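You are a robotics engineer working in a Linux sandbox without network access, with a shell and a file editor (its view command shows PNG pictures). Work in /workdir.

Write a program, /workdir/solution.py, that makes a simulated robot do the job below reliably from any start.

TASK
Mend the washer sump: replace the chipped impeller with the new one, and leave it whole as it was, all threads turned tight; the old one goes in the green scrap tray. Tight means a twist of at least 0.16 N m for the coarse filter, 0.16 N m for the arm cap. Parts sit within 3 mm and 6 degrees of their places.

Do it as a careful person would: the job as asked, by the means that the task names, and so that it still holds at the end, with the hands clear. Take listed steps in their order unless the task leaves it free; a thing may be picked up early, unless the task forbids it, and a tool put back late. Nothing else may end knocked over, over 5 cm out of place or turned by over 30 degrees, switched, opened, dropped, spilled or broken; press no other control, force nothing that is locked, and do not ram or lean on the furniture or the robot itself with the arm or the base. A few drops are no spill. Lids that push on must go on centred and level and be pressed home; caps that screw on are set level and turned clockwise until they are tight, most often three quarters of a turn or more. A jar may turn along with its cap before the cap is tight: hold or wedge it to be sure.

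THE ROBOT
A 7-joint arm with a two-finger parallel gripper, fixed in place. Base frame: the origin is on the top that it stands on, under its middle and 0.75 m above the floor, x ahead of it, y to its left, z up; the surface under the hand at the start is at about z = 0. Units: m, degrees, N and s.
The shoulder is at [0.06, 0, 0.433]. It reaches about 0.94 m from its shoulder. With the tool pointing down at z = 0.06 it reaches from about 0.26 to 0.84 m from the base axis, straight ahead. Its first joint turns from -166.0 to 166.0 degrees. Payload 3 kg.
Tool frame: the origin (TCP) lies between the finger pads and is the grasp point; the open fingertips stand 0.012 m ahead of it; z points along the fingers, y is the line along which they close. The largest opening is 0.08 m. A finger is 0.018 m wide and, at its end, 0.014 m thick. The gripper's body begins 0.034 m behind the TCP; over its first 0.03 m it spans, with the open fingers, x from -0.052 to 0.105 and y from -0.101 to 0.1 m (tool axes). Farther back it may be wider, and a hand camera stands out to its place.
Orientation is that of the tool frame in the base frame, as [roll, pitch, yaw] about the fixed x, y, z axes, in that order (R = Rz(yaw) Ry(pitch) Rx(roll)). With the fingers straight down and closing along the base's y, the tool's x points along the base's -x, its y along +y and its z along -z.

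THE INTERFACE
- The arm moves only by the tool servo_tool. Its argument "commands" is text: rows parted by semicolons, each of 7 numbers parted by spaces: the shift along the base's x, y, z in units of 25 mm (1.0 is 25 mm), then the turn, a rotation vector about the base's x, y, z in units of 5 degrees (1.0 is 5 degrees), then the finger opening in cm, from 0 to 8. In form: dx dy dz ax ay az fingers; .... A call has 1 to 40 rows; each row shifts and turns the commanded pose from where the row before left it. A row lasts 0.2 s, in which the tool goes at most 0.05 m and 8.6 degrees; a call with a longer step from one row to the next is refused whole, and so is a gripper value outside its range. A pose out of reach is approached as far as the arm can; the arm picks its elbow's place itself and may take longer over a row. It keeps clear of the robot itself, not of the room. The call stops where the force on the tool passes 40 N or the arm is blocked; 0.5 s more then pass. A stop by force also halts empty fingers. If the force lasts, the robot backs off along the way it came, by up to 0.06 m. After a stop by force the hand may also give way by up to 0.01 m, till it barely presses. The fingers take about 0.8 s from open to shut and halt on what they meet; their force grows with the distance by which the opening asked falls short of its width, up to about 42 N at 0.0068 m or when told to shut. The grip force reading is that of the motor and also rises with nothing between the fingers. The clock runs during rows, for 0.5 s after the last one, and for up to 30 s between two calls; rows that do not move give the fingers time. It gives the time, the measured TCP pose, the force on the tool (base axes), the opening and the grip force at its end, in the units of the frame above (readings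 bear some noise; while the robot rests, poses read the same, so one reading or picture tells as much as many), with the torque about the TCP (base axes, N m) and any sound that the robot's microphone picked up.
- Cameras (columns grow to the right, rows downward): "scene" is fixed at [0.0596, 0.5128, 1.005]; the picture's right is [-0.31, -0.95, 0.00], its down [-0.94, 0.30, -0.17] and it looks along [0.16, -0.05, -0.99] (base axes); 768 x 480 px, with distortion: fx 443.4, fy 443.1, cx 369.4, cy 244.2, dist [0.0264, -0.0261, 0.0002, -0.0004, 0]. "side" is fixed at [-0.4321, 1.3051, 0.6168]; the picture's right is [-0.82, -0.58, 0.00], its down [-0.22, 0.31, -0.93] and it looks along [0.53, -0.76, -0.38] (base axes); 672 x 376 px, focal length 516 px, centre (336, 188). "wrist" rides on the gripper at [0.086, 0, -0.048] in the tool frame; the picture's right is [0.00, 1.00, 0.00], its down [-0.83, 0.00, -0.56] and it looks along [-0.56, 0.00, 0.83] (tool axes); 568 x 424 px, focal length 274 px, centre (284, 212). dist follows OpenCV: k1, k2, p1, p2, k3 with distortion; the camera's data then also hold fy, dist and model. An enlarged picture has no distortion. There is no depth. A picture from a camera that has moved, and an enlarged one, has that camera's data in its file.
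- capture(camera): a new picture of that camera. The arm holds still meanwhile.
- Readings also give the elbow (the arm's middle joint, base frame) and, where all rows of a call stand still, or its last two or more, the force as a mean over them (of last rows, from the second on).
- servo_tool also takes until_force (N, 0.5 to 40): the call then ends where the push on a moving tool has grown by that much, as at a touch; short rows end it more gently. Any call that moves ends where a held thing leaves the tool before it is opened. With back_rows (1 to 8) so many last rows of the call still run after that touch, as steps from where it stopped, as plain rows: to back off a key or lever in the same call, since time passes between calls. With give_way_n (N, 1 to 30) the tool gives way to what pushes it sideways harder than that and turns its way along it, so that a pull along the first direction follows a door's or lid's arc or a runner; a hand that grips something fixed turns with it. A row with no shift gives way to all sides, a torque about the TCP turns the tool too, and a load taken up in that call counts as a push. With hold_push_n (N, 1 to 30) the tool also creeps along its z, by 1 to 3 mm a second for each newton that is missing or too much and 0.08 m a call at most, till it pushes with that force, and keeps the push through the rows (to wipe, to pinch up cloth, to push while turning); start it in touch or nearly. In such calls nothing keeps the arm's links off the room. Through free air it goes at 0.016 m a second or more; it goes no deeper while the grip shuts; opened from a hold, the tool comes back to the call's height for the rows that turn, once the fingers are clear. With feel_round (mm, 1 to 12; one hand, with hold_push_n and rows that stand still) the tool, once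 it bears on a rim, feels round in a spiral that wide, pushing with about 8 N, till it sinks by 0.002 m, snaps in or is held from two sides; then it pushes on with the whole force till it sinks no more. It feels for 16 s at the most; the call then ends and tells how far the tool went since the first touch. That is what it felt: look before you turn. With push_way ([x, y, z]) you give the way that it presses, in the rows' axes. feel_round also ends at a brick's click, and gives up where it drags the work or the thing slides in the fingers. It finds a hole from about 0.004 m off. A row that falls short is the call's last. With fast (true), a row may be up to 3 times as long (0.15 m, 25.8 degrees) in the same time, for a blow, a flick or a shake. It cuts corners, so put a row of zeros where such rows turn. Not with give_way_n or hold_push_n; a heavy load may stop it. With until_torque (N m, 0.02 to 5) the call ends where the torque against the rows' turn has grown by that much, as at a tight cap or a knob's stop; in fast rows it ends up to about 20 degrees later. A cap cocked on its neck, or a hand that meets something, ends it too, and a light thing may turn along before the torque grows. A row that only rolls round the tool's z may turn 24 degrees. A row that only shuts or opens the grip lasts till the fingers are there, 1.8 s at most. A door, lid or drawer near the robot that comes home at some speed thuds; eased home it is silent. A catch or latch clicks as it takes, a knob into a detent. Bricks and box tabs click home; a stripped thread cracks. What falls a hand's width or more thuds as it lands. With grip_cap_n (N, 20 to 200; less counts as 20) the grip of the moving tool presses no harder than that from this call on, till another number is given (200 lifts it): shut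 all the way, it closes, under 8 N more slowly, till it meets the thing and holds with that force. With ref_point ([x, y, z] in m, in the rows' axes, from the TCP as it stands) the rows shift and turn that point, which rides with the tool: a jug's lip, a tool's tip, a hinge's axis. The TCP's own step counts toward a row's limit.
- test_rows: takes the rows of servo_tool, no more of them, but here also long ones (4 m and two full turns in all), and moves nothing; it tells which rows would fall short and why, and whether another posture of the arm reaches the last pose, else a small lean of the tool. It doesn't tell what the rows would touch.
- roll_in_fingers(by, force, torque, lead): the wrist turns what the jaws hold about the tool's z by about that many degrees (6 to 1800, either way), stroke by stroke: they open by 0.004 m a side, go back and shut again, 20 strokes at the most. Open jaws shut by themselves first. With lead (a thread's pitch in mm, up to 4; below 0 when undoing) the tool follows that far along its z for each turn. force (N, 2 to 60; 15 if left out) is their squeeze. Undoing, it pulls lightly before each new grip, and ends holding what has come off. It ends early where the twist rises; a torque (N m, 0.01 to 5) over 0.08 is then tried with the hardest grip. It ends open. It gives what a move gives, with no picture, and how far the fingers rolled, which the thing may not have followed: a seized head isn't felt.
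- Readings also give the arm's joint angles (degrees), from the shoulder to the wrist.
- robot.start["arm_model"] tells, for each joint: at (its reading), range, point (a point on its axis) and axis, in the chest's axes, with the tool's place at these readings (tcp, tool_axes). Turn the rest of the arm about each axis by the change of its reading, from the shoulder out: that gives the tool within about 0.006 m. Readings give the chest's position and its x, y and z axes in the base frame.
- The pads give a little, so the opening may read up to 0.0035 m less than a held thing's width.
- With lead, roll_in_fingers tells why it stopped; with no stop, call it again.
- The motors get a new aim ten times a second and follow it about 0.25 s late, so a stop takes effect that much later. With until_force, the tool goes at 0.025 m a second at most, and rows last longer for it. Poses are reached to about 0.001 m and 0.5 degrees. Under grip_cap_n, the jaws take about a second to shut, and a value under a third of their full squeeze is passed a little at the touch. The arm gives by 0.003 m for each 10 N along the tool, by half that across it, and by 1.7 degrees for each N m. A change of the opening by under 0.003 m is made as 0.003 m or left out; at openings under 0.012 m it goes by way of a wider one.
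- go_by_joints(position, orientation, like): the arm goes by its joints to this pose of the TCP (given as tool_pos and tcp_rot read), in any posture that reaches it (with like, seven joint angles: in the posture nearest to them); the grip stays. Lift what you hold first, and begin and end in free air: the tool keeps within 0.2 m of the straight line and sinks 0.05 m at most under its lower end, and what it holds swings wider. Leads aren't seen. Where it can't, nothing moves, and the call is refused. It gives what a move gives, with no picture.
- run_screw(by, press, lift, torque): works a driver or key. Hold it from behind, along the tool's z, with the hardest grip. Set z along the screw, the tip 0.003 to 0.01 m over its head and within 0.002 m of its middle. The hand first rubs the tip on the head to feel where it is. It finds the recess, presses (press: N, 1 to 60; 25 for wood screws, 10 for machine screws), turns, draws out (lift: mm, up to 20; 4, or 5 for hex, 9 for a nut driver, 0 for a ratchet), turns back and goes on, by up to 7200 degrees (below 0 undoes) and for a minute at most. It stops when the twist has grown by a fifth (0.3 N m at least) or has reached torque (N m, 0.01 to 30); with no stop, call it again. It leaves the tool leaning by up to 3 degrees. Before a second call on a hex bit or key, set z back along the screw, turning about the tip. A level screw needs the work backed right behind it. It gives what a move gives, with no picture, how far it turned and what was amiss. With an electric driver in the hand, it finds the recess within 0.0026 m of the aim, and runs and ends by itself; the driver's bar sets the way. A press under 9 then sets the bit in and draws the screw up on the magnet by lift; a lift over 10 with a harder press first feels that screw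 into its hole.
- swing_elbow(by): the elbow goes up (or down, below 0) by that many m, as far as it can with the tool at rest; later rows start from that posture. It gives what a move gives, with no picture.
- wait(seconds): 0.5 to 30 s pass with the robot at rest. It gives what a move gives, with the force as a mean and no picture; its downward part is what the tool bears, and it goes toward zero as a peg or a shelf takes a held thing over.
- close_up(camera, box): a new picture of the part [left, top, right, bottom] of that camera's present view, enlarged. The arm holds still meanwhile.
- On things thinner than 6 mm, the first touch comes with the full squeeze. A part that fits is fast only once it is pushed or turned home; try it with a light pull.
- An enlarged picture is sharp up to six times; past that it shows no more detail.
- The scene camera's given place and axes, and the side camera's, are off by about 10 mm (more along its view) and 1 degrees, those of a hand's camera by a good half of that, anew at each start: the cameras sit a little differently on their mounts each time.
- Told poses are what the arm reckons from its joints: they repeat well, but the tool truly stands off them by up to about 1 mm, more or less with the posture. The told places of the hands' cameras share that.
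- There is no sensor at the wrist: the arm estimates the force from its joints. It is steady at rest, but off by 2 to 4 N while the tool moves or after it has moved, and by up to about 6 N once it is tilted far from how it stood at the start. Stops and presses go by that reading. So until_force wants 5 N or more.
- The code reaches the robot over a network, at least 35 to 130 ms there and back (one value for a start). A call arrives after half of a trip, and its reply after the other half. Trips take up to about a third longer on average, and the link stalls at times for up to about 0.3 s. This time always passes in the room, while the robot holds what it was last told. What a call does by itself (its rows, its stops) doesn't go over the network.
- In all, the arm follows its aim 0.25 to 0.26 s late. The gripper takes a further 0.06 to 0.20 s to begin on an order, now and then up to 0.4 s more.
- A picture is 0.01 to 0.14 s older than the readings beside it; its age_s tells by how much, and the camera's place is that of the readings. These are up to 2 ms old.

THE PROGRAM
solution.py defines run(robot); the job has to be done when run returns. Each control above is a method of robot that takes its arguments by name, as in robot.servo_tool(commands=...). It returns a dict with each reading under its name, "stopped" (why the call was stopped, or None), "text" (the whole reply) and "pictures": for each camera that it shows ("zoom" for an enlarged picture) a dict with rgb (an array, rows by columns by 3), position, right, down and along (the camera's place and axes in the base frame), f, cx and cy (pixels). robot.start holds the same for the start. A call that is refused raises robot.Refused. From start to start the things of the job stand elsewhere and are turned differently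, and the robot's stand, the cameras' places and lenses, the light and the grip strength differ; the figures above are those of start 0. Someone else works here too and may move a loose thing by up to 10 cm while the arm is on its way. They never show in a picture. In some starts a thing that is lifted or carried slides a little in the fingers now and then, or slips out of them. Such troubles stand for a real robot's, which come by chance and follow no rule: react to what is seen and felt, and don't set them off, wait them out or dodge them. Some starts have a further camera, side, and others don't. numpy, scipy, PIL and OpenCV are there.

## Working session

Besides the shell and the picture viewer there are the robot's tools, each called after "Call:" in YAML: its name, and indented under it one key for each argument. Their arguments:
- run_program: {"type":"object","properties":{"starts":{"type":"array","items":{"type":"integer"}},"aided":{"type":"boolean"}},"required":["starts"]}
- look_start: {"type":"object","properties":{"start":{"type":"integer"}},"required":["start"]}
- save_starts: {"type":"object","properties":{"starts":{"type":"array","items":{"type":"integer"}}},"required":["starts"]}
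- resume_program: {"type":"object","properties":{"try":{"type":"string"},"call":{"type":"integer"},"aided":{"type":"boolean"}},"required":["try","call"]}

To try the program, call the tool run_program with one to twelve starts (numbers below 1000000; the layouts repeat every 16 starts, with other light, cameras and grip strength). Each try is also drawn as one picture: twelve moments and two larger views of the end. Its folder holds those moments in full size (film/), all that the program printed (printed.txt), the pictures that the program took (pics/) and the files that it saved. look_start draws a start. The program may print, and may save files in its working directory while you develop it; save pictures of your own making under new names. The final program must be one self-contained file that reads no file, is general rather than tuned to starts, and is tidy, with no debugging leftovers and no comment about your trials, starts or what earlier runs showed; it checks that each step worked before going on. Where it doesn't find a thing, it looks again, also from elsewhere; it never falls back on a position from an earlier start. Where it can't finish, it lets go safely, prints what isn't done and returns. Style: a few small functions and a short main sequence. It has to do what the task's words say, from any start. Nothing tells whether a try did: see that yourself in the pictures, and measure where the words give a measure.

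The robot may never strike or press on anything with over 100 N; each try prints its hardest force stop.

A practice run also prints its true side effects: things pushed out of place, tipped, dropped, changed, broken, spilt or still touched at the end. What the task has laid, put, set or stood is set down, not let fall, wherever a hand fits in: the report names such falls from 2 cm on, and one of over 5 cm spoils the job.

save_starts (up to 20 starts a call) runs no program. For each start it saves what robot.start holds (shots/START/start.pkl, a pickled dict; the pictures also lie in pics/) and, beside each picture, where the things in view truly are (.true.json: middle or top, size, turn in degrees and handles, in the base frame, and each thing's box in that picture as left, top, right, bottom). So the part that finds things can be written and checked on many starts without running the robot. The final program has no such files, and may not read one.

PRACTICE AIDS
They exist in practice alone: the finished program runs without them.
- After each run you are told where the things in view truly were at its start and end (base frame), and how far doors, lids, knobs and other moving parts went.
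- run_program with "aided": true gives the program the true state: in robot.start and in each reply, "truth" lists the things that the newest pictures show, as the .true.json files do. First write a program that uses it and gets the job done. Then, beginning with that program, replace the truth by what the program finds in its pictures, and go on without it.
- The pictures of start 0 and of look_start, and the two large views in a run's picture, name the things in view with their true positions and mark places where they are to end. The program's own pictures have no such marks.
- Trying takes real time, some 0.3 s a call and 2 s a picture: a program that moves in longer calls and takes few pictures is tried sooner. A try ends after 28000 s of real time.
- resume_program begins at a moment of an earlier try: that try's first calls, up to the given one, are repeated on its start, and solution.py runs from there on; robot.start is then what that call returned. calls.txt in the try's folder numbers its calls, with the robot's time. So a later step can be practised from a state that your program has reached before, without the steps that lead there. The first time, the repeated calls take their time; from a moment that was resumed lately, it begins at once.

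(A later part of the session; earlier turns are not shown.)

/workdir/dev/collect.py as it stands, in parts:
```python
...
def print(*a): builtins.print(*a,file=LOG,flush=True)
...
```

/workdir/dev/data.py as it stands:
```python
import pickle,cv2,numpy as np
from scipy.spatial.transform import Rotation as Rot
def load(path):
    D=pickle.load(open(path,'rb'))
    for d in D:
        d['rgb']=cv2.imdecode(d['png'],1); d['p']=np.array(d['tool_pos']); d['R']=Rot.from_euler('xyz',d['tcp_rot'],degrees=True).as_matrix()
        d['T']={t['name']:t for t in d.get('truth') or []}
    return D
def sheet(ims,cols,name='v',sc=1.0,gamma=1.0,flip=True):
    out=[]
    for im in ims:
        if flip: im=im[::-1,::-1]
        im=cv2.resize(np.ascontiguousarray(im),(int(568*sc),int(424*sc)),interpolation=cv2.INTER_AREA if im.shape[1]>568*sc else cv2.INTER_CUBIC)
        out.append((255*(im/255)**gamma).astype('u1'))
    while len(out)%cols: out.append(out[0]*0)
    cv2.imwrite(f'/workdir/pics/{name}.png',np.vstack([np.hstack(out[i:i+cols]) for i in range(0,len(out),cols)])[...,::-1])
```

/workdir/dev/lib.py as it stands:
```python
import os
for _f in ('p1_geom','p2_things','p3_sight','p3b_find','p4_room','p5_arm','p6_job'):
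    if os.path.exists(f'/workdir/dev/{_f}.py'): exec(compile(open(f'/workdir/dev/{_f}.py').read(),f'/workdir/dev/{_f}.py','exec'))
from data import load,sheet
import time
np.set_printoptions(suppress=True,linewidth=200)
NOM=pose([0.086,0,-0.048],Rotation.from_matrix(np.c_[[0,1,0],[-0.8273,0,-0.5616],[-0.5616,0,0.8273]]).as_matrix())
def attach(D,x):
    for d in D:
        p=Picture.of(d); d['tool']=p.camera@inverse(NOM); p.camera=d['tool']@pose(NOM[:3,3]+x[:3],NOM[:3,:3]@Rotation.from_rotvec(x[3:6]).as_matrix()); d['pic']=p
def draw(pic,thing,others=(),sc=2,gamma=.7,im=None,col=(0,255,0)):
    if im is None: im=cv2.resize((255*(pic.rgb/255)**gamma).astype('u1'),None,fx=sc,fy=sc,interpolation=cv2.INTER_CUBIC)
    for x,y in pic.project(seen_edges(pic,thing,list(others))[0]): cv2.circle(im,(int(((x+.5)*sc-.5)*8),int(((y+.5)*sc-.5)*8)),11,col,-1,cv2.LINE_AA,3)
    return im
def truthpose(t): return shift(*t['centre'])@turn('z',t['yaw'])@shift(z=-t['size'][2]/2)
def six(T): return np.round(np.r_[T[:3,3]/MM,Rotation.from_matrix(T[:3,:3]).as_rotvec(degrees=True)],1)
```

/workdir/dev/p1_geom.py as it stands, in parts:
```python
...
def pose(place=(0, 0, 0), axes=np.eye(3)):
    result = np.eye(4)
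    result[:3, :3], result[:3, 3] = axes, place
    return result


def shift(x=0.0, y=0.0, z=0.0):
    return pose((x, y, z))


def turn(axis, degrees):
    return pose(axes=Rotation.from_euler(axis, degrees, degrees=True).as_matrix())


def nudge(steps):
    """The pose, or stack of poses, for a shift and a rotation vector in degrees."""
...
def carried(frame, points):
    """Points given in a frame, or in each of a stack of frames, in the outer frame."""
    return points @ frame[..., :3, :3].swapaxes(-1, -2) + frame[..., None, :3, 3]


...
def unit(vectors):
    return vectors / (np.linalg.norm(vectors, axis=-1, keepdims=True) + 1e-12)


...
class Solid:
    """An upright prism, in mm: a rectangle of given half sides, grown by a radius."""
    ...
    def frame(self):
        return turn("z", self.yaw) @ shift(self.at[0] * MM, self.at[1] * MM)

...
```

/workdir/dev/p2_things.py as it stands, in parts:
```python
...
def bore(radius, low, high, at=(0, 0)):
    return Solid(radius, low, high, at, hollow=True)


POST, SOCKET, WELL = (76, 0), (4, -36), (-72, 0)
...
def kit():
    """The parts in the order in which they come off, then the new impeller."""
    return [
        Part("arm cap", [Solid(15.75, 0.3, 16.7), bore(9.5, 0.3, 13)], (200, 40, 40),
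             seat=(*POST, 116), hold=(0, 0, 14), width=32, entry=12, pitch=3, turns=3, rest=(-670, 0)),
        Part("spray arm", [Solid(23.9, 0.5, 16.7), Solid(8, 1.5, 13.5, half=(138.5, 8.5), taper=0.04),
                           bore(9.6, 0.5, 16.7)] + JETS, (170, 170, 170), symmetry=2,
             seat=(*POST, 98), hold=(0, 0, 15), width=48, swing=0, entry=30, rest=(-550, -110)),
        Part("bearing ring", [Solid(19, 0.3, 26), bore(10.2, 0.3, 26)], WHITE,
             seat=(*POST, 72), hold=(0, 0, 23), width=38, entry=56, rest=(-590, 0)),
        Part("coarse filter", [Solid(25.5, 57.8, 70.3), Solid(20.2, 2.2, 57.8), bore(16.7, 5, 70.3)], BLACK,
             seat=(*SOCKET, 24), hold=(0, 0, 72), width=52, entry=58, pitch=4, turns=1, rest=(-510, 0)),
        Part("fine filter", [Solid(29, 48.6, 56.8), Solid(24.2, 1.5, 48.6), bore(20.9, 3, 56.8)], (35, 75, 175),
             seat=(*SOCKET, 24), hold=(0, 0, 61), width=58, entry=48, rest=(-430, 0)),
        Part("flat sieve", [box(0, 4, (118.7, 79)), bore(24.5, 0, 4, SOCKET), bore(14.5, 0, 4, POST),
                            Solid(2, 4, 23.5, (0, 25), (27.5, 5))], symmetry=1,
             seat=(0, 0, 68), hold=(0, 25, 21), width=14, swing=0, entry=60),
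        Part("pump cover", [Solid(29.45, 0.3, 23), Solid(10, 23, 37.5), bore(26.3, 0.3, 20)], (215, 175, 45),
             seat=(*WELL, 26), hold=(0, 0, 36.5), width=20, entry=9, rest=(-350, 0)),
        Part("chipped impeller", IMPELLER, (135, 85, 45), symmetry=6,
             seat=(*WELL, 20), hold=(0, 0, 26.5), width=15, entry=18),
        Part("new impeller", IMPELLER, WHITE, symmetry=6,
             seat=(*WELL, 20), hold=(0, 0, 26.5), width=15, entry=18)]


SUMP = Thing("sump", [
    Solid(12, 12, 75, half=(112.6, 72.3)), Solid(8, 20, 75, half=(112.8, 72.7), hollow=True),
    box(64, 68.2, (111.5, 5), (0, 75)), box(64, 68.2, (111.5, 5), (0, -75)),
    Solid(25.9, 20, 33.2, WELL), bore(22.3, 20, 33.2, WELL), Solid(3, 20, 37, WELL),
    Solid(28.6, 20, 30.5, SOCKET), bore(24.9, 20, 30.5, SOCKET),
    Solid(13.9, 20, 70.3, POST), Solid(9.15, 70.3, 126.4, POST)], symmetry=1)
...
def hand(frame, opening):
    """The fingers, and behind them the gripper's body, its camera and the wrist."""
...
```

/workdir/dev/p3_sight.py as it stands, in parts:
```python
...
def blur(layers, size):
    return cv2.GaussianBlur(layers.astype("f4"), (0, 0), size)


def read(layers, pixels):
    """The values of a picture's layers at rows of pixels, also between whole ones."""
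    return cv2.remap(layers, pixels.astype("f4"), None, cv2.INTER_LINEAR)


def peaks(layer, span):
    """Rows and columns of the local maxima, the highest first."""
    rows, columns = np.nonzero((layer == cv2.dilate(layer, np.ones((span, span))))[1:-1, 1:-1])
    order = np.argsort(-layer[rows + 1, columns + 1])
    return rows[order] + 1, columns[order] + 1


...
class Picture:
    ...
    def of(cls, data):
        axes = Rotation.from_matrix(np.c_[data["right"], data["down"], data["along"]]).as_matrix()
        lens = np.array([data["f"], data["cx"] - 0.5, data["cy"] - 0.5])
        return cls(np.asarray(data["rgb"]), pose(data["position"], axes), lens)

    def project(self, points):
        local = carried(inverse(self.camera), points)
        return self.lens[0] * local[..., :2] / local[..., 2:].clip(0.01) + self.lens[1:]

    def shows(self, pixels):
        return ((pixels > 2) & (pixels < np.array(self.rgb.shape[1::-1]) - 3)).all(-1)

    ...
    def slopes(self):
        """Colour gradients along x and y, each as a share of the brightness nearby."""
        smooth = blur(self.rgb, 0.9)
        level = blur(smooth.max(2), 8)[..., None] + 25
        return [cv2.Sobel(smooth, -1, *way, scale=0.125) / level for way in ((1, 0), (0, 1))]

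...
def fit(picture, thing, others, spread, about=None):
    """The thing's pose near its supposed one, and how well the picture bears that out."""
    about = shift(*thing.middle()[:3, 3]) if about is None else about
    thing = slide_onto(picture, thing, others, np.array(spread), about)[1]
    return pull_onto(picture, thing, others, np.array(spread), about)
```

View /workdir/pics/v.png

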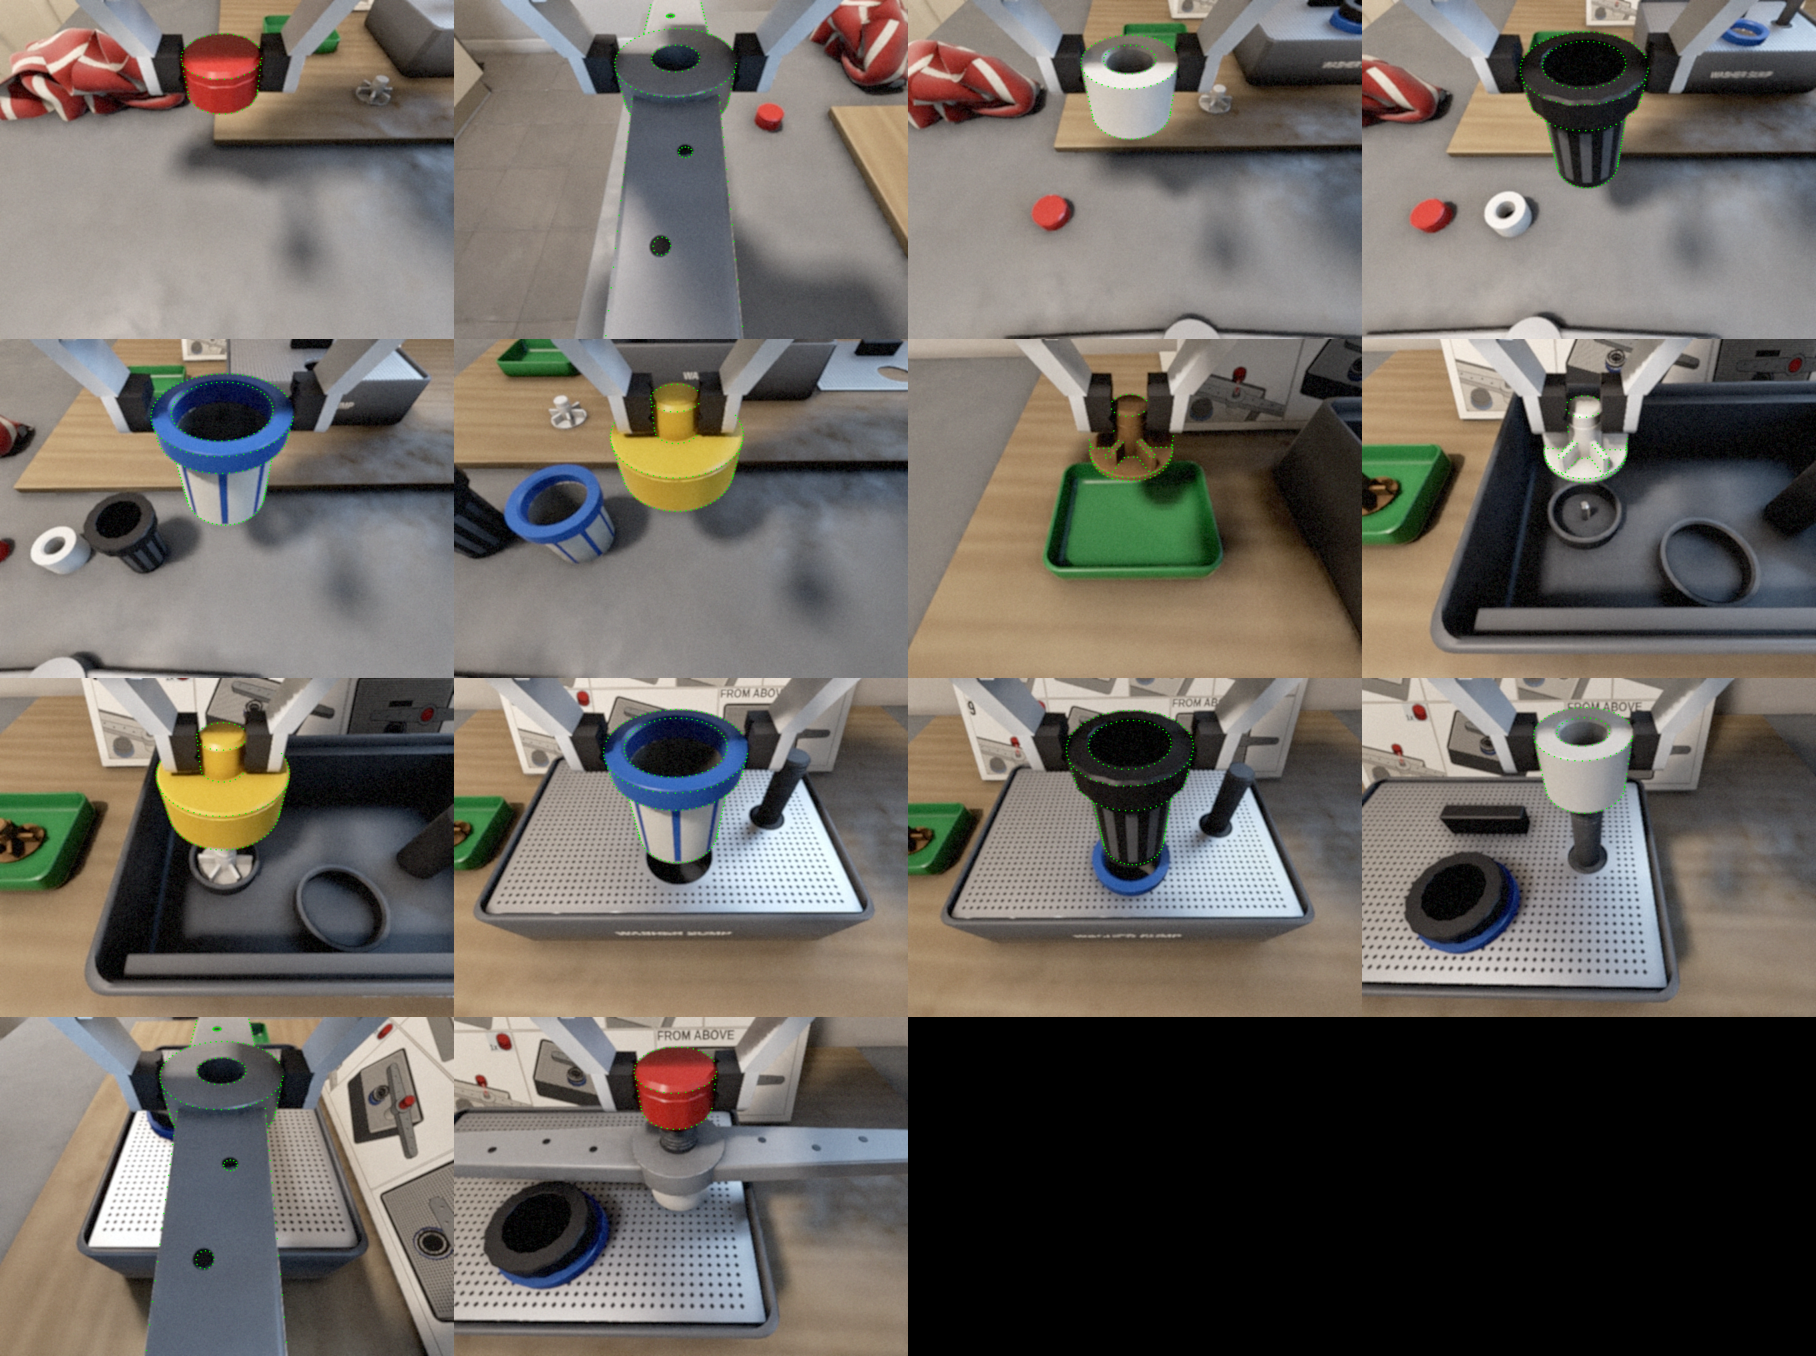

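```bash
cd /workdir && grep -h -E "SLID|LOST|MOVED" runs/01[67]*/log.txt runs/016*/printed.txt | cut -c1-170; cd dev; cat > t2.py <<'E'
from lib import *
import lib,sys
D=load('../runs/018_start3/data.pkl'); attach(D,np.load('cal3.npy')); K={p.name:p for p in kit()}
for gamma in (1,1.5,2.2):
    def slopes(self):
        smooth = blur((self.rgb/255+.06)**gamma, 0.9)
        level = blur(smooth.max(2), 8)[..., None]
        return [cv2.Sobel(smooth, -1, *way, scale=0.125) / level/gamma**.7 for way in ((1, 0), (0, 1))]
    Picture.slopes=cached_property(slopes); Picture.slopes.__set_name__(Picture,'slopes'); attach(D,np.load('cal3.npy'))
    out={}
    for i,d in enumerate(D):
        kind,_,name=d['tag'].partition(' ')
        if kind not in('parked','held') or name=='flat sieve' or name not in d['T']: continue
        T=truthpose(d['T'][name]); H=hand(d['tool'],d['width']); p=K[name]
        if kind=='parked':
            q,f=fit(d['pic'],p.at(T),[H],(3,3,4,0,0,4 if p.symmetry else 0)); out.setdefault((name,d['zoom']),[]).append(round((f.frame-T)[2,3]/MM,1))
        else:
            q,f=fit(d['pic'],p.at(T),[H],(7,1.5,7,.5,3,2 if p.symmetry else 0),d['tool'])
            e=six(inverse(d['tool'])@shift(*d['tool'][:3,3]-T[:3,3])@f.frame@pose(axes=T[:3,:3].T@d['tool'][:3,:3])); out.setdefault((name,2),[]).append(e[[0,2,4]].tolist())
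    print('gamma',gamma)
    for n in K:
        if (n,2) in out: print('  ',n,*[np.array(out[n,k]).tolist() for k in (0,1,2)])
E
python t2.py
```

```text
   SLID arm cap [-1.  -0.4 -4.6] 0
   SLID spray arm [ 0.2 -2.7  0.7] 0
   SLID fine filter [-2.3 -0.7  0.8] 1
    LOST new impeller [-0.172 -0.094  0.025] rel [  0.    0.3 225.1] yaw 150.0 tilt 0 w 0.0296 t 321.3
   SUMP MOVED [ 0.004 -0.001  0.07 ] -1.0 385.2
    LOST bearing ring [-0.1954 -0.1354  0.025 ] rel [-33.4 -27.1 225.4] yaw 4.0 tilt 0 w 0.0602 t 170.6
   SLID bearing ring [ 0.   0.2 -2.8] 0
    LOST flat sieve [ 0.0005 -0.0004  0.08  ] rel [-23.   25.5 168.6] yaw 0.0 tilt 0 w 0.04 t 282.0
    LOST coarse filter [-0.1409 -0.2705  0.024 ] rel [ -0.6 -65.8 226.2] yaw 209.0 tilt 84 w 0.0749 t 444.5
   MOVED coarse filter [-0.2054 -0.27    0.    ] -> [-0.2095 -0.2698  0.0005] 181.0 0 look 0
   MOVED coarse filter [-0.163 -0.27   0.   ] -> [-0.167  -0.27    0.0005] 188.0 0 look 0
   SUMP MOVED [ 0.003 -0.002  0.07 ] -1.0 513.2
    LOST flat sieve [0.001 0.001 0.084] rel [-22.6  23.8 165.1] yaw 0.0 tilt 3 w 0.0399 t 264.1
   MOVED flat sieve [0.001 0.001 0.072] -> [0.001 0.001 0.072] 0.0 3 look 0
   MOVED flat sieve [0.001 0.001 0.072] -> [0.001 0.001 0.072] 0.0 3 look 1
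   SLID new impeller [-0.3  0.5 -4.2] 0
    LOST fine filter [ 0.003 -0.036  0.053] rel [ -0.7   0.8 197.5] yaw 0.0 tilt 0 w 0.0801 t 407.5
   MOVED coarse filter [-0.2054 -0.27    0.    ] -> [-0.2095 -0.2698  0.0005] 181.0 0 look 0
   SLID arm cap [ 0.1  0.3 -2.4] 1
   SLID spray arm [-0.1 -3.   0.5] 0
   SLID bearing ring [-2.8  0.2  1.3] 0
   SLID coarse filter [ 7.8 -7.4  0.8] 18
    LOST coarse filter [-0.261 -0.265  0.064] rel [ -7.8  -1.4 185.7] yaw 138.0 tilt 9 w 0.075 t 223.3
   MOVED coarse filter [-0.261  -0.265   0.0285] -> [-0.261  -0.265   0.0285] 138.0 9 look 0
   MOVED coarse filter [-0.261  -0.265   0.0285] -> [-0.261  -0.265   0.0285] 138.0 9 look 1
   SLID coarse filter [ 0.7 -0.4 -0.7] 9
    LOST coarse filter [-0.262 -0.271  0.064] rel [  1.9  -0.6 186.6] yaw 135.0 tilt 0 w 0.0755 t 246.2
   SLID coarse filter [-2.7  0.6 -1.4] 3
    LOST coarse filter [-0.262 -0.273  0.064] rel [  1.7   0.6 186.5] yaw 135.0 tilt 0 w 0.0754 t 260.3
   SLID fine filter [ -0.8  78.3 -77.4] 0
   SLID flat sieve [-256.4  518.1  -66.7] 0
    LOST flat sieve [-0.257 -0.237  0.08 ] rel [-819.5  509.8  -30.6] yaw -15.0 tilt 0 w 0.04 t 301.7
    LOST flat sieve [-0.257 -0.237  0.08 ] rel [-820.9  477.5   69.2] yaw -15.0 tilt 0 w 0.04 t 305.3
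    LOST flat sieve [-0.257 -0.237  0.08 ] rel [-811.8  413.4  208.9] yaw -15.0 tilt 0 w 0.04 t 309.2
    LOST pump cover unseen
   SLID coarse filter [-1.4 -5.   1.3] 10
    LOST coarse filter [-0.2024 -0.2669  0.058 ] rel [ -2.9  -3.1 192.4] yaw 135.0 tilt 4 w 0.0752 t 218.8
   MOVED coarse filter [-0.2024 -0.2669  0.0225] -> [-0.2024 -0.2669  0.0225] 135.0 4 look 0
   MOVED coarse filter [-0.2024 -0.2669  0.0225] -> [-0.2024 -0.2669  0.0225] 135.0 4 look 1
   SLID coarse filter [-2.3  1.8 -0.1] 1
    LOST coarse filter [-0.1742 -0.2782  0.096 ] rel [  8.4 -31.9 153.2] yaw 78.0 tilt 99 w 0.0746 t 241.0
    LOST spray arm [ 0.076 -0.     0.107] rel [ -1.   -1.  143.3] yaw 0.0 tilt 0 w 0.0704 t 138.5
   SLID coarse filter [ 4.5 -3.1  0.7] 10
    LOST coarse filter [-0.158 -0.261  0.059] rel [ -8.7  -2.9 191. ] yaw 145.0 tilt 4 w 0.0751 t 233.1
   MOVED coarse filter [-0.158  -0.261   0.0235] -> [-0.158  -0.261   0.0235] 145.0 4 look 0
   MOVED coarse filter [-0.158  -0.261   0.0235] -> [-0.158  -0.261   0.0235] 145.0 4 look 1
   SLID coarse filter [-2.7  0.2 -0. ] 2
    LOST coarse filter [-0.15  -0.256  0.101] rel [-14.2 -13.5 148.6] yaw 137.0 tilt 34 w 0.0745 t 256.4
gamma 1
   arm cap [0.3, 2.0, -0.3] [0.8, 1.2, 0.7] [[-0.9, -0.9, -1.5], [-1.3, -0.4, -1.6]]
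   spray arm [1.0, 0.9, 0.8] [1.2, 0.7, 1.0] [[-1.6, -0.8, -0.8], [-1.5, -0.5, -0.9]]
   bearing ring [1.9, 2.3, 2.0] [1.2, 1.2, 1.2] [[0.5, -1.2, -0.0], [0.2, -1.0, -0.1]]
   coarse filter [0.4, -0.5, -0.9] [1.5, 0.9, 0.0] [[-0.3, -0.4, 0.7], [-1.1, -0.0, -0.6]]
   fine filter [2.3, 2.6, 0.8] [0.5, 2.0, 0.5] [[0.3, -1.5, -0.2], [0.5, -1.4, -0.2]]
   pump cover [1.3, 1.7, 1.6] [0.9, 1.0, 0.9] [[-0.3, -1.2, 0.1], [0.5, -1.3, 0.4]]
   chipped impeller [-0.2, 0.4, 0.5] [0.3, 0.5, 0.5] [[0.1, -1.7, -1.5]]
   new impeller [2.0, 2.4, 2.5] [1.3, 1.5, 1.6] [[1.0, -2.5, -0.9]]
gamma 1.5
   arm cap [0.6, 1.8, -0.1] [0.9, 1.2, 0.8] [[-0.9, -1.0, -1.5], [-1.0, -0.6, -1.5]]
   spray arm [0.9, 0.9, 0.7] [1.2, 0.7, 0.9] [[-1.2, -1.0, -0.7], [-0.9, -0.8, -0.6]]
   bearing ring [1.6, 1.9, 1.7] [1.1, 1.1, 1.1] [[0.3, -1.0, -0.1], [-0.0, -0.9, -0.2]]
   coarse filter [0.6, -0.3, -0.6] [1.7, 1.1, 0.1] [[-0.1, -0.5, 0.8], [-0.5, -0.3, -0.3]]
   fine filter [2.2, 2.4, 0.9] [0.5, 1.1, 0.6] [[0.2, -1.5, -0.4], [0.2, -1.4, -0.4]]
   pump cover [1.1, 1.3, 1.3] [0.8, 0.9, 0.9] [[-0.4, -1.1, 0.1], [0.2, -1.1, 0.3]]
   chipped impeller [-0.5, -0.0, 0.5] [0.3, 0.4, 0.5] [[-0.0, -1.7, -1.6]]
   new impeller [1.6, 1.9, 2.1] [1.2, 1.3, 1.4] [[0.6, -2.2, -1.1]]
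gamma 2.2
   arm cap [0.8, 1.4, 0.0] [0.8, 1.3, 0.9] [[-0.6, -1.1, -1.4], [-1.0, -0.7, -1.5]]
   spray arm [0.8, 0.8, 0.6] [1.1, 0.7, 0.9] [[-1.5, -0.9, -0.8], [-0.9, -0.8, -0.6]]
   bearing ring [1.3, 1.4, 1.3] [1.0, 0.9, 1.0] [[0.1, -0.8, -0.1], [-0.4, -0.8, -0.3]]
   coarse filter [0.9, 0.0, -0.3] [2.0, 1.2, 0.4] [[0.1, -0.7, 0.8], [-0.3, -0.4, -0.3]]
   fine filter [2.0, 2.1, 1.0] [0.5, 0.8, 0.6] [[0.1, -1.5, -0.7], [0.1, -1.4, -0.6]]
   pump cover [0.8, 0.9, 1.0] [0.7, 0.7, 0.7] [[-0.5, -1.1, 0.1], [-0.1, -0.9, 0.1]]
   chipped impeller [-0.8, -0.6, 0.7] [0.4, 0.3, 0.5] [[-0.1, -1.7, -1.6]]
   new impeller [1.1, 1.4, 1.7] [1.0, 1.1, 1.3] [[0.2, -1.9, -1.5]]
```

```bash
cd /workdir/dev && python - <<'E'
s=open('p3_sight.py').read()
s=s.replace('''        """Colour gradients along x and y, each as a share of the brightness nearby."""
        smooth = blur(self.rgb, 0.9)
        level = blur(smooth.max(2), 8)[..., None] + 25
        return [cv2.Sobel(smooth, -1, *way, scale=0.125) / level for way in ((1, 0), (0, 1))]''','''        """Gradients of the light along x and y, each as a share of the brightness nearby."""
        light = blur((self.rgb / 255 + 0.06) ** 2.2, 0.9)
        level = blur(light.max(2), 6)[..., None]
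        return [cv2.Sobel(light, -1, *way, scale=0.07) / level for way in ((1, 0), (0, 1))]''')
open('p3_sight.py','w').write(s)
s=open('p2_things.py').read()
s=s.replace("[Solid(15.75, 0.3, 16.7), bore(9.5, 0.3, 13)]","[Solid(15.75, 0.2, 16.3), Solid(14.3, 16.3, 17.9), bore(9.5, 0.2, 13)]")
open('p2_things.py','w').write(s)
E
cat > p3b_find.py <<'E'


# ---------------------------------------------------------------- the sieve's dots

DOTS = np.stack(np.meshgrid(np.arange(45) * 5 - 112, np.arange(30) * 5 - 72.5, [4], indexing="ij"), -1)[:, :, 0]
DOTTED = ((np.linalg.norm(DOTS[..., :2] - SOCKET, axis=2) > 26) & (np.linalg.norm(DOTS[..., :2] - POST, axis=2) > 16)
          & (np.abs(DOTS[..., :2] - (0, 25)) > (28, 6)).any(2))


def dark_dots(rgb, size):
    grey = np.sqrt(rgb.mean(2) + 20)
    dark = blur(grey, 2.5 * size) - blur(grey, size)
    y, x = peaks(dark, 3)
    near = np.array([[dark[y + j, x + i] for i in (-1, 0, 1)] for j in (-1, 0, 1)])
    gx, gy = (near[1, 2] - near[1, 0]) / 2, (near[2, 1] - near[0, 1]) / 2
    xx, yy = near[1, 2] + near[1, 0] - 2 * near[1, 1], near[2, 1] + near[0, 1] - 2 * near[1, 1]
    xy = (near[2, 2] + near[0, 0] - near[2, 0] - near[0, 2]) / 4
    roundness = xx * yy - xy * xy
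    keep = (near[1, 1] > 0.06) & (roundness > 0.1 * (xx + yy) ** 2)
    return np.c_[x, y][keep] - np.c_[yy * gx - xy * gy, xx * gy - xy * gx][keep] / roundness[keep, None]


def grow_lattice(dots, seed, first, second):
    """The dots that lie on the square lattice with these steps at the seed, and their cells."""
    mapping = inverse(np.vstack([np.c_[first, second, seed], [0, 0, 1]]))
    for reach in (1, 2, 4, 8, 14, 25, 44, 44):
        cells = cv2.perspectiveTransform(dots[None], mapping)[0]
        keep = (np.abs(cells - cells.round()) < 0.15).all(1) & (np.abs(cells) < reach + 0.5).all(1)
        mapping = cv2.findHomography(dots[keep], cells[keep].round(), cv2.RANSAC, 0.12)[0] if keep.sum() > 7 else None
        if mapping is None:
            return dots[:0], None, None
    cells = cells[keep].round().astype(int) + 45
    company = cKDTree(cells).query_ball_point(cells, 1.5, return_length=True) > 4
    return dots[keep][company], cells[company], mapping


def lattices(dots):
    """Lattices grown from the dots whose neighbours lie most evenly round them."""
    if len(dots) < 100:
        return
    steps = dots[cKDTree(dots).query(dots, 9)[1][:, 1:]] - dots[:, None]
    uneven = np.linalg.norm(steps[:, :, None] + steps[:, None], axis=3).min(2).mean(1)
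    for i in np.argsort(uneven / np.linalg.norm(steps[:, 0], axis=1))[:10]:
        sines = unit(steps[i]) @ (unit(steps[i, 0])[::-1] * [1, -1])
        if sines.max() > 0.6:
            yield grow_lattice(dots, dots[i], steps[i, 0], steps[i, np.argmax(sines > 0.6)])


def sieve_dots(picture):
    """The dots of the sieve in a picture and their places on it, or None."""
    found = [one for size in (1.0, 1.7) for one in lattices(dark_dots(picture.rgb, size))]
    pixels, cells, mapping = max(found, key=lambda one: len(one[0]), default=([], None, None))
    if len(pixels) < 150:
        return None
    nodes = np.stack(np.meshgrid(*[np.arange(-45.0, 46)] * 2, indexing="ij"), -1)
    evidence = -0.2 * picture.shows(cv2.perspectiveTransform(nodes, inverse(mapping)))
    evidence[tuple(cells.T)] = 4
    choices = []
    for _ in range(4):
        scores = correlate2d(evidence, DOTTED, "valid")
        choices.append((scores.max(), cells - np.unravel_index(scores.argmax(), scores.shape)))
        evidence, cells = np.rot90(evidence), np.c_[90 - cells[:, 1], cells[:, 0]]
    cells = max(choices, key=lambda choice: choice[0])[1]
    keep = ((cells >= 0) & (cells < DOTTED.shape)).all(1)
    return pixels[keep], DOTS[tuple(cells[keep].T)] * MM


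def sieve_pose(picture, dots):
    f, cx, cy = picture.lens
    _, turned, place = cv2.solvePnP(dots[1], dots[0], np.array([[f, 0, cx], [0, f, cy], [0, 0, 1]]), None)
    return picture.camera @ pose(place.ravel(), cv2.Rodrigues(turned)[0])


def calibrate(views):
    """From pictures and their dots: the camera's true pose in its told frame, the sieve's pose
    and the worst picture's misfit in pixels."""
    first = sieve_pose(*views[0])

    def misfits(x):
        correction, sieve = nudge(x[:6]), first @ nudge(x[6:])
        return [replace(picture, camera=picture.camera @ correction).project(carried(sieve, places)) - pixels
                for picture, (pixels, places) in views]

    x = least_squares(lambda x: np.vstack(misfits(x)).ravel(), np.zeros(12), x_scale="jac").x
    return nudge(x[:6]), first @ nudge(x[6:]), max(np.median(np.hypot(*gap.T)) for gap in misfits(x))
E
cat > t3.py <<'E'
from lib import *
D=load('../runs/018_start3/data.pkl'); attach(D,np.load('cal3.npy')); K={p.name:p for p in kit()}
F0=shift(.4716,.0191,0.001)@turn('z',-135)
t=time.time(); V=[(Picture.of(d),sieve_dots(Picture.of(d))) for d in D[:10]]; print(time.time()-t,[len(v[1][0]) for v in V])
for ids in (range(10),[0,3,4,8],[0,3,5,8],[0,2,5,8]):
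    c,s,w=calibrate([V[i] for i in ids]); print(six(NOM@c@inverse(NOM)@shift(*NOM[:3,3]))-six(shift(*NOM[:3,3])),six(inverse(F0)@s),round(w,2))
c,s,w=calibrate(V)
for d in D: p=Picture.of(d); p.camera=p.camera@c; d['pic']=p
np.save('corr3.npy',c)
order=list(K); rng=np.random.default_rng(0); ims=[]
for i,d in enumerate(D):
    kind,_,name=d['tag'].partition(' ')
    if d['zoom'] or kind=='parked' or (kind=='held' and i<111): continue
    k=0 if kind=='whole' else min(order.index(name),7)+(kind!='fitted')
    on=[K[n].at(F0@shift(*np.array(K[n].seat)*MM)) for n in order[k:8] if not (i>85 and i<112 and n=='chipped impeller' and kind!='without')]
    if kind=='held' and name in d['T']: on.append(K[name].at(truthpose(d['T'][name])))
    on.append(hand(d['tool'],d['width']))
    out=[]; t=time.time()
    for j in range(2):
        q,f=fit(d['pic'],SUMP.at(F0@nudge(rng.uniform(-1,1,6)*[.004,.004,0,0,0,1.5])),on,(6,6,0,0,0,2)); T=inverse(F0)@f.frame
        out.append(f'{q:.2f} well {np.round(carried(T,np.array([[-.072,0,0]]))[0,:2]/MM-WELL,1)} post {np.round(carried(T,np.array([[.076,0,0]]))[0,:2]/MM-POST,1)}')
    dots=sieve_dots(d['pic']) if k<=5 or name=='flat sieve' and kind=='held' else None
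    print(i,d['tag'],*out,six(inverse(F0)@sieve_pose(d['pic'],dots)) if dots else '',f'{time.time()-t:.1f}s')
    if kind=='held': ims.append(draw(d['pic'],f,on))
sheet(ims,4,sc=.8)
E
python t3.py
```

```text
1.131883144378662 [761, 792, 752, 808, 748, 743, 783, 408, 698, 787]
[-0.6 -2.8  0.3 -0.7  0.2  0.1] [-0.2  0.3 67.6  0.   0.   0. ] 0.29
[-0.7 -2.7 -0.1 -0.7  0.3  0.1] [-0.2  0.3 68.  -0.  -0.  -0. ] 0.15
[-0.7 -2.5 -0.2 -0.6  0.3  0.1] [-0.2  0.4 68.1  0.  -0.  -0. ] 0.15
[-0.4 -2.7 -0.3 -0.7  0.2  0.1] [-0.1  0.4 68.2  0.   0.  -0. ] 0.18
0 whole 0.48 well [-3.6  1.3] post [-3.6  1.6] 0.38 well [2.1 5.5] post [2.  1.1] [-0.1  0.4 67.7 -0.1  0.1  0.1] 0.8s
1 whole 0.39 well [-0.   0.9] post [-0.   1.4] 0.39 well [-0.1  0.8] post [-0.1  1.4] [-0.1  0.3 67.6 -0.   0.1  0.1] 0.8s
2 whole 0.53 well [-6.5  0.2] post [-6.5  1.3] 0.52 well [-10.5   0.2] post [-10.5   1. ] [-0.   0.5 67.5 -0.  -0.  -0. ] 0.7s
3 whole 0.49 well [-0.2  2.4] post [-0.2  2.8] 0.49 well [-0.2  2.4] post [-0.2  2.8] [-0.2  0.2 67.8  0.   0.   0. ] 0.8s
4 whole 0.49 well [-0.7  1.8] post [-0.7  2. ] 0.49 well [-0.7  1.8] post [-0.7  2. ] [-0.2  0.4 67.5  0.   0.   0.1] 0.8s
5 whole 0.61 well [-0.7 -0.1] post [-0.8  0.2] 0.59 well [ 5.8 -0.1] post [5.8 0.2] [-0.3  0.5 67.4 -0.   0.   0.1] 0.8s
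6 whole 0.40 well [-0.4  0.5] post [-0.4  1.2] 0.40 well [-0.3  0.7] post [-0.3  1.2] [-0.3  0.2 67.8  0.   0.   0. ] 0.8s
7 whole 0.47 well [ 5.1 -0.1] post [5.  2.3] 0.47 well [ 5.1 -0.1] post [5.  2.3] [-0.2  0.3 67.6  0.   0.1  0.1] 0.7s
8 whole 0.51 well [-0.1  0. ] post [-0.1  0.3] 0.48 well [3.3 0.2] post [3.3 0.9] [-0.2  0.2 67.8  0.  -0.   0. ] 0.9s
9 whole 0.41 well [0.1 1.2] post [0.1 1.5] 0.41 well [0.1 1.2] post [0.1 1.5] [-0.   0.3 67.9  0.   0.   0. ] 0.9s
17 without arm cap 0.46 well [-0.2 -0.1] post [-0.2  0.2] 0.46 well [-0.2 -0. ] post [-0.2  0.2] [-0.3 -0.2 67.6 -0.  -0.  -0.1] 0.8s
19 without arm cap 0.41 well [-0.1  0.1] post [-0.1  0. ] 0.41 well [-0.1  0.1] post [-0.1 -0. ] [-0.1 -0.1 67.5 -0.   0.  -0. ] 0.8s
21 without arm cap 0.45 well [1.4 2. ] post [1.4 1.8] 0.46 well [-0.9  2. ] post [-0.9  1.9] [-0.2  0.1 67.9 -0.   0.1 -0.1] 0.8s
30 without spray arm 0.47 well [-0.1  0.1] post [-0.1  0.2] 0.47 well [-0.1  0.1] post [-0.1  0.2] [-0.2 -0.3 68.   0.  -0.  -0.1] 0.8s
31 without spray arm 0.41 well [0.2 0.2] post [ 0.2 -0.2] 0.41 well [0.2 0.3] post [ 0.2 -0.2] [ 0.  -0.1 67.8 -0.   0.1 -0. ] 0.8s
32 without spray arm 0.49 well [-0.3  0.1] post [-0.3 -0.2] 0.49 well [-0.3  0.1] post [-0.3 -0.2] [-0.2 -0.2 67.7  0.   0.  -0.1] 0.8s
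40 without bearing ring 0.46 well [ 0.2 -0.2] post [0.2 0.3] 0.47 well [ 0.2 -0.2] post [0.2 0.3] [-0.  -0.2 67.6 -0.  -0.  -0.1] 0.8s
42 without bearing ring 0.42 well [0.3 0.1] post [0.3 0. ] 0.42 well [0.3 0.1] post [0.3 0. ] [-0.  -0.2 67.7  0.   0.  -0. ] 0.8s
44 without bearing ring 0.46 well [-0.   1.7] post [-0.  -0.3] 0.46 well [-0.   1.7] post [-0.  -0.3] [ 0.1  0.  67.6 -0.   0.  -0. ] 0.8s
53 without coarse filter 0.48 well [0.  0.2] post [0.  0.3] 0.48 well [0.  0.2] post [0.  0.3] [-0.  -0.2 67.9 -0.  -0.  -0. ] 0.7s
54 without coarse filter 0.43 well [-0.1  0.3] post [-0.1  0.1] 0.43 well [-0.1  0.3] post [-0.1  0. ] [-0.1  0.2 67.4  0.   0.1 -0. ] 0.7s
55 without coarse filter 0.50 well [-0.3  0.3] post [-0.3  0. ] 0.47 well [-0.3  1.6] post [-0.3 -0.2] [-0.1  0.1 67.7  0.   0.1 -0. ] 0.7s
63 without fine filter 0.48 well [-0.1  0.4] post [-0.1  0.3] 0.48 well [-0.1  0.4] post [-0.1  0.3] [-0. -0. 68.  0. -0. -0.] 0.7s
64 without fine filter 0.43 well [0.1 0.2] post [ 0.1 -0.2] 0.43 well [0.1 0.2] post [ 0.1 -0.2] [-0.  -0.1 67.7 -0.   0.1 -0. ] 0.7s
65 without fine filter 0.43 well [-0.4  2. ] post [-0.4 -0. ] 0.43 well [-0.4  2. ] post [-0.4 -0. ] [-0.2  0.2 67.6  0.   0.1 -0. ] 0.7s
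73 without flat sieve 0.52 well [-0.2 -0.6] post [-0.2 -0.4] 0.52 well [-0.2 -0.6] post [-0.2 -0.4]  0.5s
74 without flat sieve 0.49 well [ 0.1 -0.3] post [ 0.1 -0.4] 0.49 well [ 0.1 -0.3] post [ 0.1 -0.4]  0.5s
75 without flat sieve 0.49 well [ 0.1 -0.4] post [ 0.1 -0.5] 0.49 well [ 0.1 -0.3] post [ 0.1 -0.5]  0.5s
83 without pump cover 0.54 well [-0.2 -0.6] post [-0.2 -0.4] 0.54 well [-0.2 -0.6] post [-0.2 -0.4]  0.5s
84 without pump cover 0.53 well [-0.3 -0.4] post [-0.3 -0.5] 0.53 well [-0.3 -0.4] post [-0.3 -0.5]  0.5s
85 without pump cover 0.52 well [ 0.2 -0.3] post [ 0.2 -0.4] 0.52 well [ 0.2 -0.3] post [ 0.2 -0.4]  0.5s
93 without chipped impeller 0.54 well [-0.  -0.7] post [-0.  -0.4] 0.54 well [-0.  -0.7] post [-0.  -0.4]  0.4s
97 without chipped impeller 0.52 well [-0.1 -0.2] post [-0.1 -0.4] 0.52 well [-0.1 -0.2] post [-0.1 -0.4]  0.5s
101 without chipped impeller 0.53 well [ 0.  -0.4] post [ 0.  -0.5] 0.53 well [ 0.  -0.4] post [ 0.  -0.5]  0.5s
111 held new impeller 0.46 well [ 0.1 -0.6] post [ 0.1 -0.9] 0.46 well [ 0.1 -0.6] post [ 0.1 -0.9]  0.5s
112 fitted new impeller 0.41 well [-0.  -0.4] post [-0.  -1.5] 0.41 well [-0.  -0.4] post [-0.  -1.5]  0.5s
113 held pump cover 0.44 well [ 0.1 -0.9] post [ 0.1 -1.2] 0.44 well [ 0.1 -0.9] post [ 0.1 -1.2]  0.6s
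114 fitted pump cover 0.44 well [-0.1 -0.4] post [-0.1 -0.7] 0.44 well [-0.1 -0.4] post [-0.1 -0.7]  0.6s
115 held flat sieve 0.29 well [-0.8  0.6] post [-0.8 -2.8] 0.30 well [-0.3  0.6] post [-0.3 -1.7] [ -0.5   0.7 135.1   0.    0.    0. ] 0.7s
116 fitted flat sieve 0.44 well [-0.  -0.2] post [-0.   0.2] 0.44 well [ 0.  -0.3] post [-0.   0.3] [-0.2  0.6 67.4 -0.   0.   0. ] 0.8s
117 held fine filter 0.39 well [-0.1  0.1] post [-0.1  0.5] 0.39 well [-0.1  0.1] post [-0.1  0.5] [-0.4  0.3 67.6  0.   0.   0. ] 0.8s
118 fitted fine filter 0.45 well [0.2 0.4] post [0.2 0.5] 0.45 well [0.2 0.4] post [0.2 0.5] [-0.1  0.4 67.6  0.   0.   0. ] 0.8s
119 held coarse filter 0.40 well [0.2 0.5] post [0.2 1.1] 0.40 well [0.2 0.5] post [0.2 1.1] [-0.4  0.8 67.7  0.   0.1  0. ] 0.7s
120 fitted coarse filter 0.40 well [ 0.9 -0.6] post [0.9 0.5] 0.49 well [0.9 1. ] post [0.9 0. ] [ 0.5 -0.7 67.6 -0.   0.  -0.4] 0.8s
121 held bearing ring 0.51 well [0.4 0.7] post [ 0.4 -0.4] 0.51 well [0.4 0.7] post [ 0.4 -0.4] [ -3.9 -22.1  69.5  43.8  -6.9 -47. ] 0.8s
122 fitted bearing ring 0.44 well [0.5 0.9] post [ 0.5 -0.2] 0.35 well [ 0.4 -1.3] post [ 0.4 -3.1] [ -0.4 -10.1  69.4  48.1  -4.9 -47.3] 0.8s
123 held spray arm 0.51 well [ 0.7 -1.8] post [ 0.7 -2.2] 0.51 well [ 0.7 -1.8] post [ 0.7 -2.2] [120.5  -1.3  67.8   0.   -0.   -0.4] 0.9s
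124 fitted spray arm 0.55 well [ 0.9 -1.6] post [ 0.9 -2.3] 0.55 well [ 0.9 -1.6] post [ 0.9 -2.3] [ 5.4 -0.9 67.6 -0.   0.  -0.4] 0.8s
125 held arm cap 0.50 well [-3.1  1.2] post [-3.1  0.2] 0.50 well [-3.1  1.2] post [-3.1  0.2] [ 0.3 -0.5 67.5  0.   0.  -0.3] 0.8s
126 fitted arm cap 0.42 well [ 1.2 -0.7] post [ 1.2 -1.8] 0.42 well [1.1 0. ] post [ 1.1 -0.5] [ 0.9 -0.1 67.7  0.   0.  -0.2] 0.8s
```

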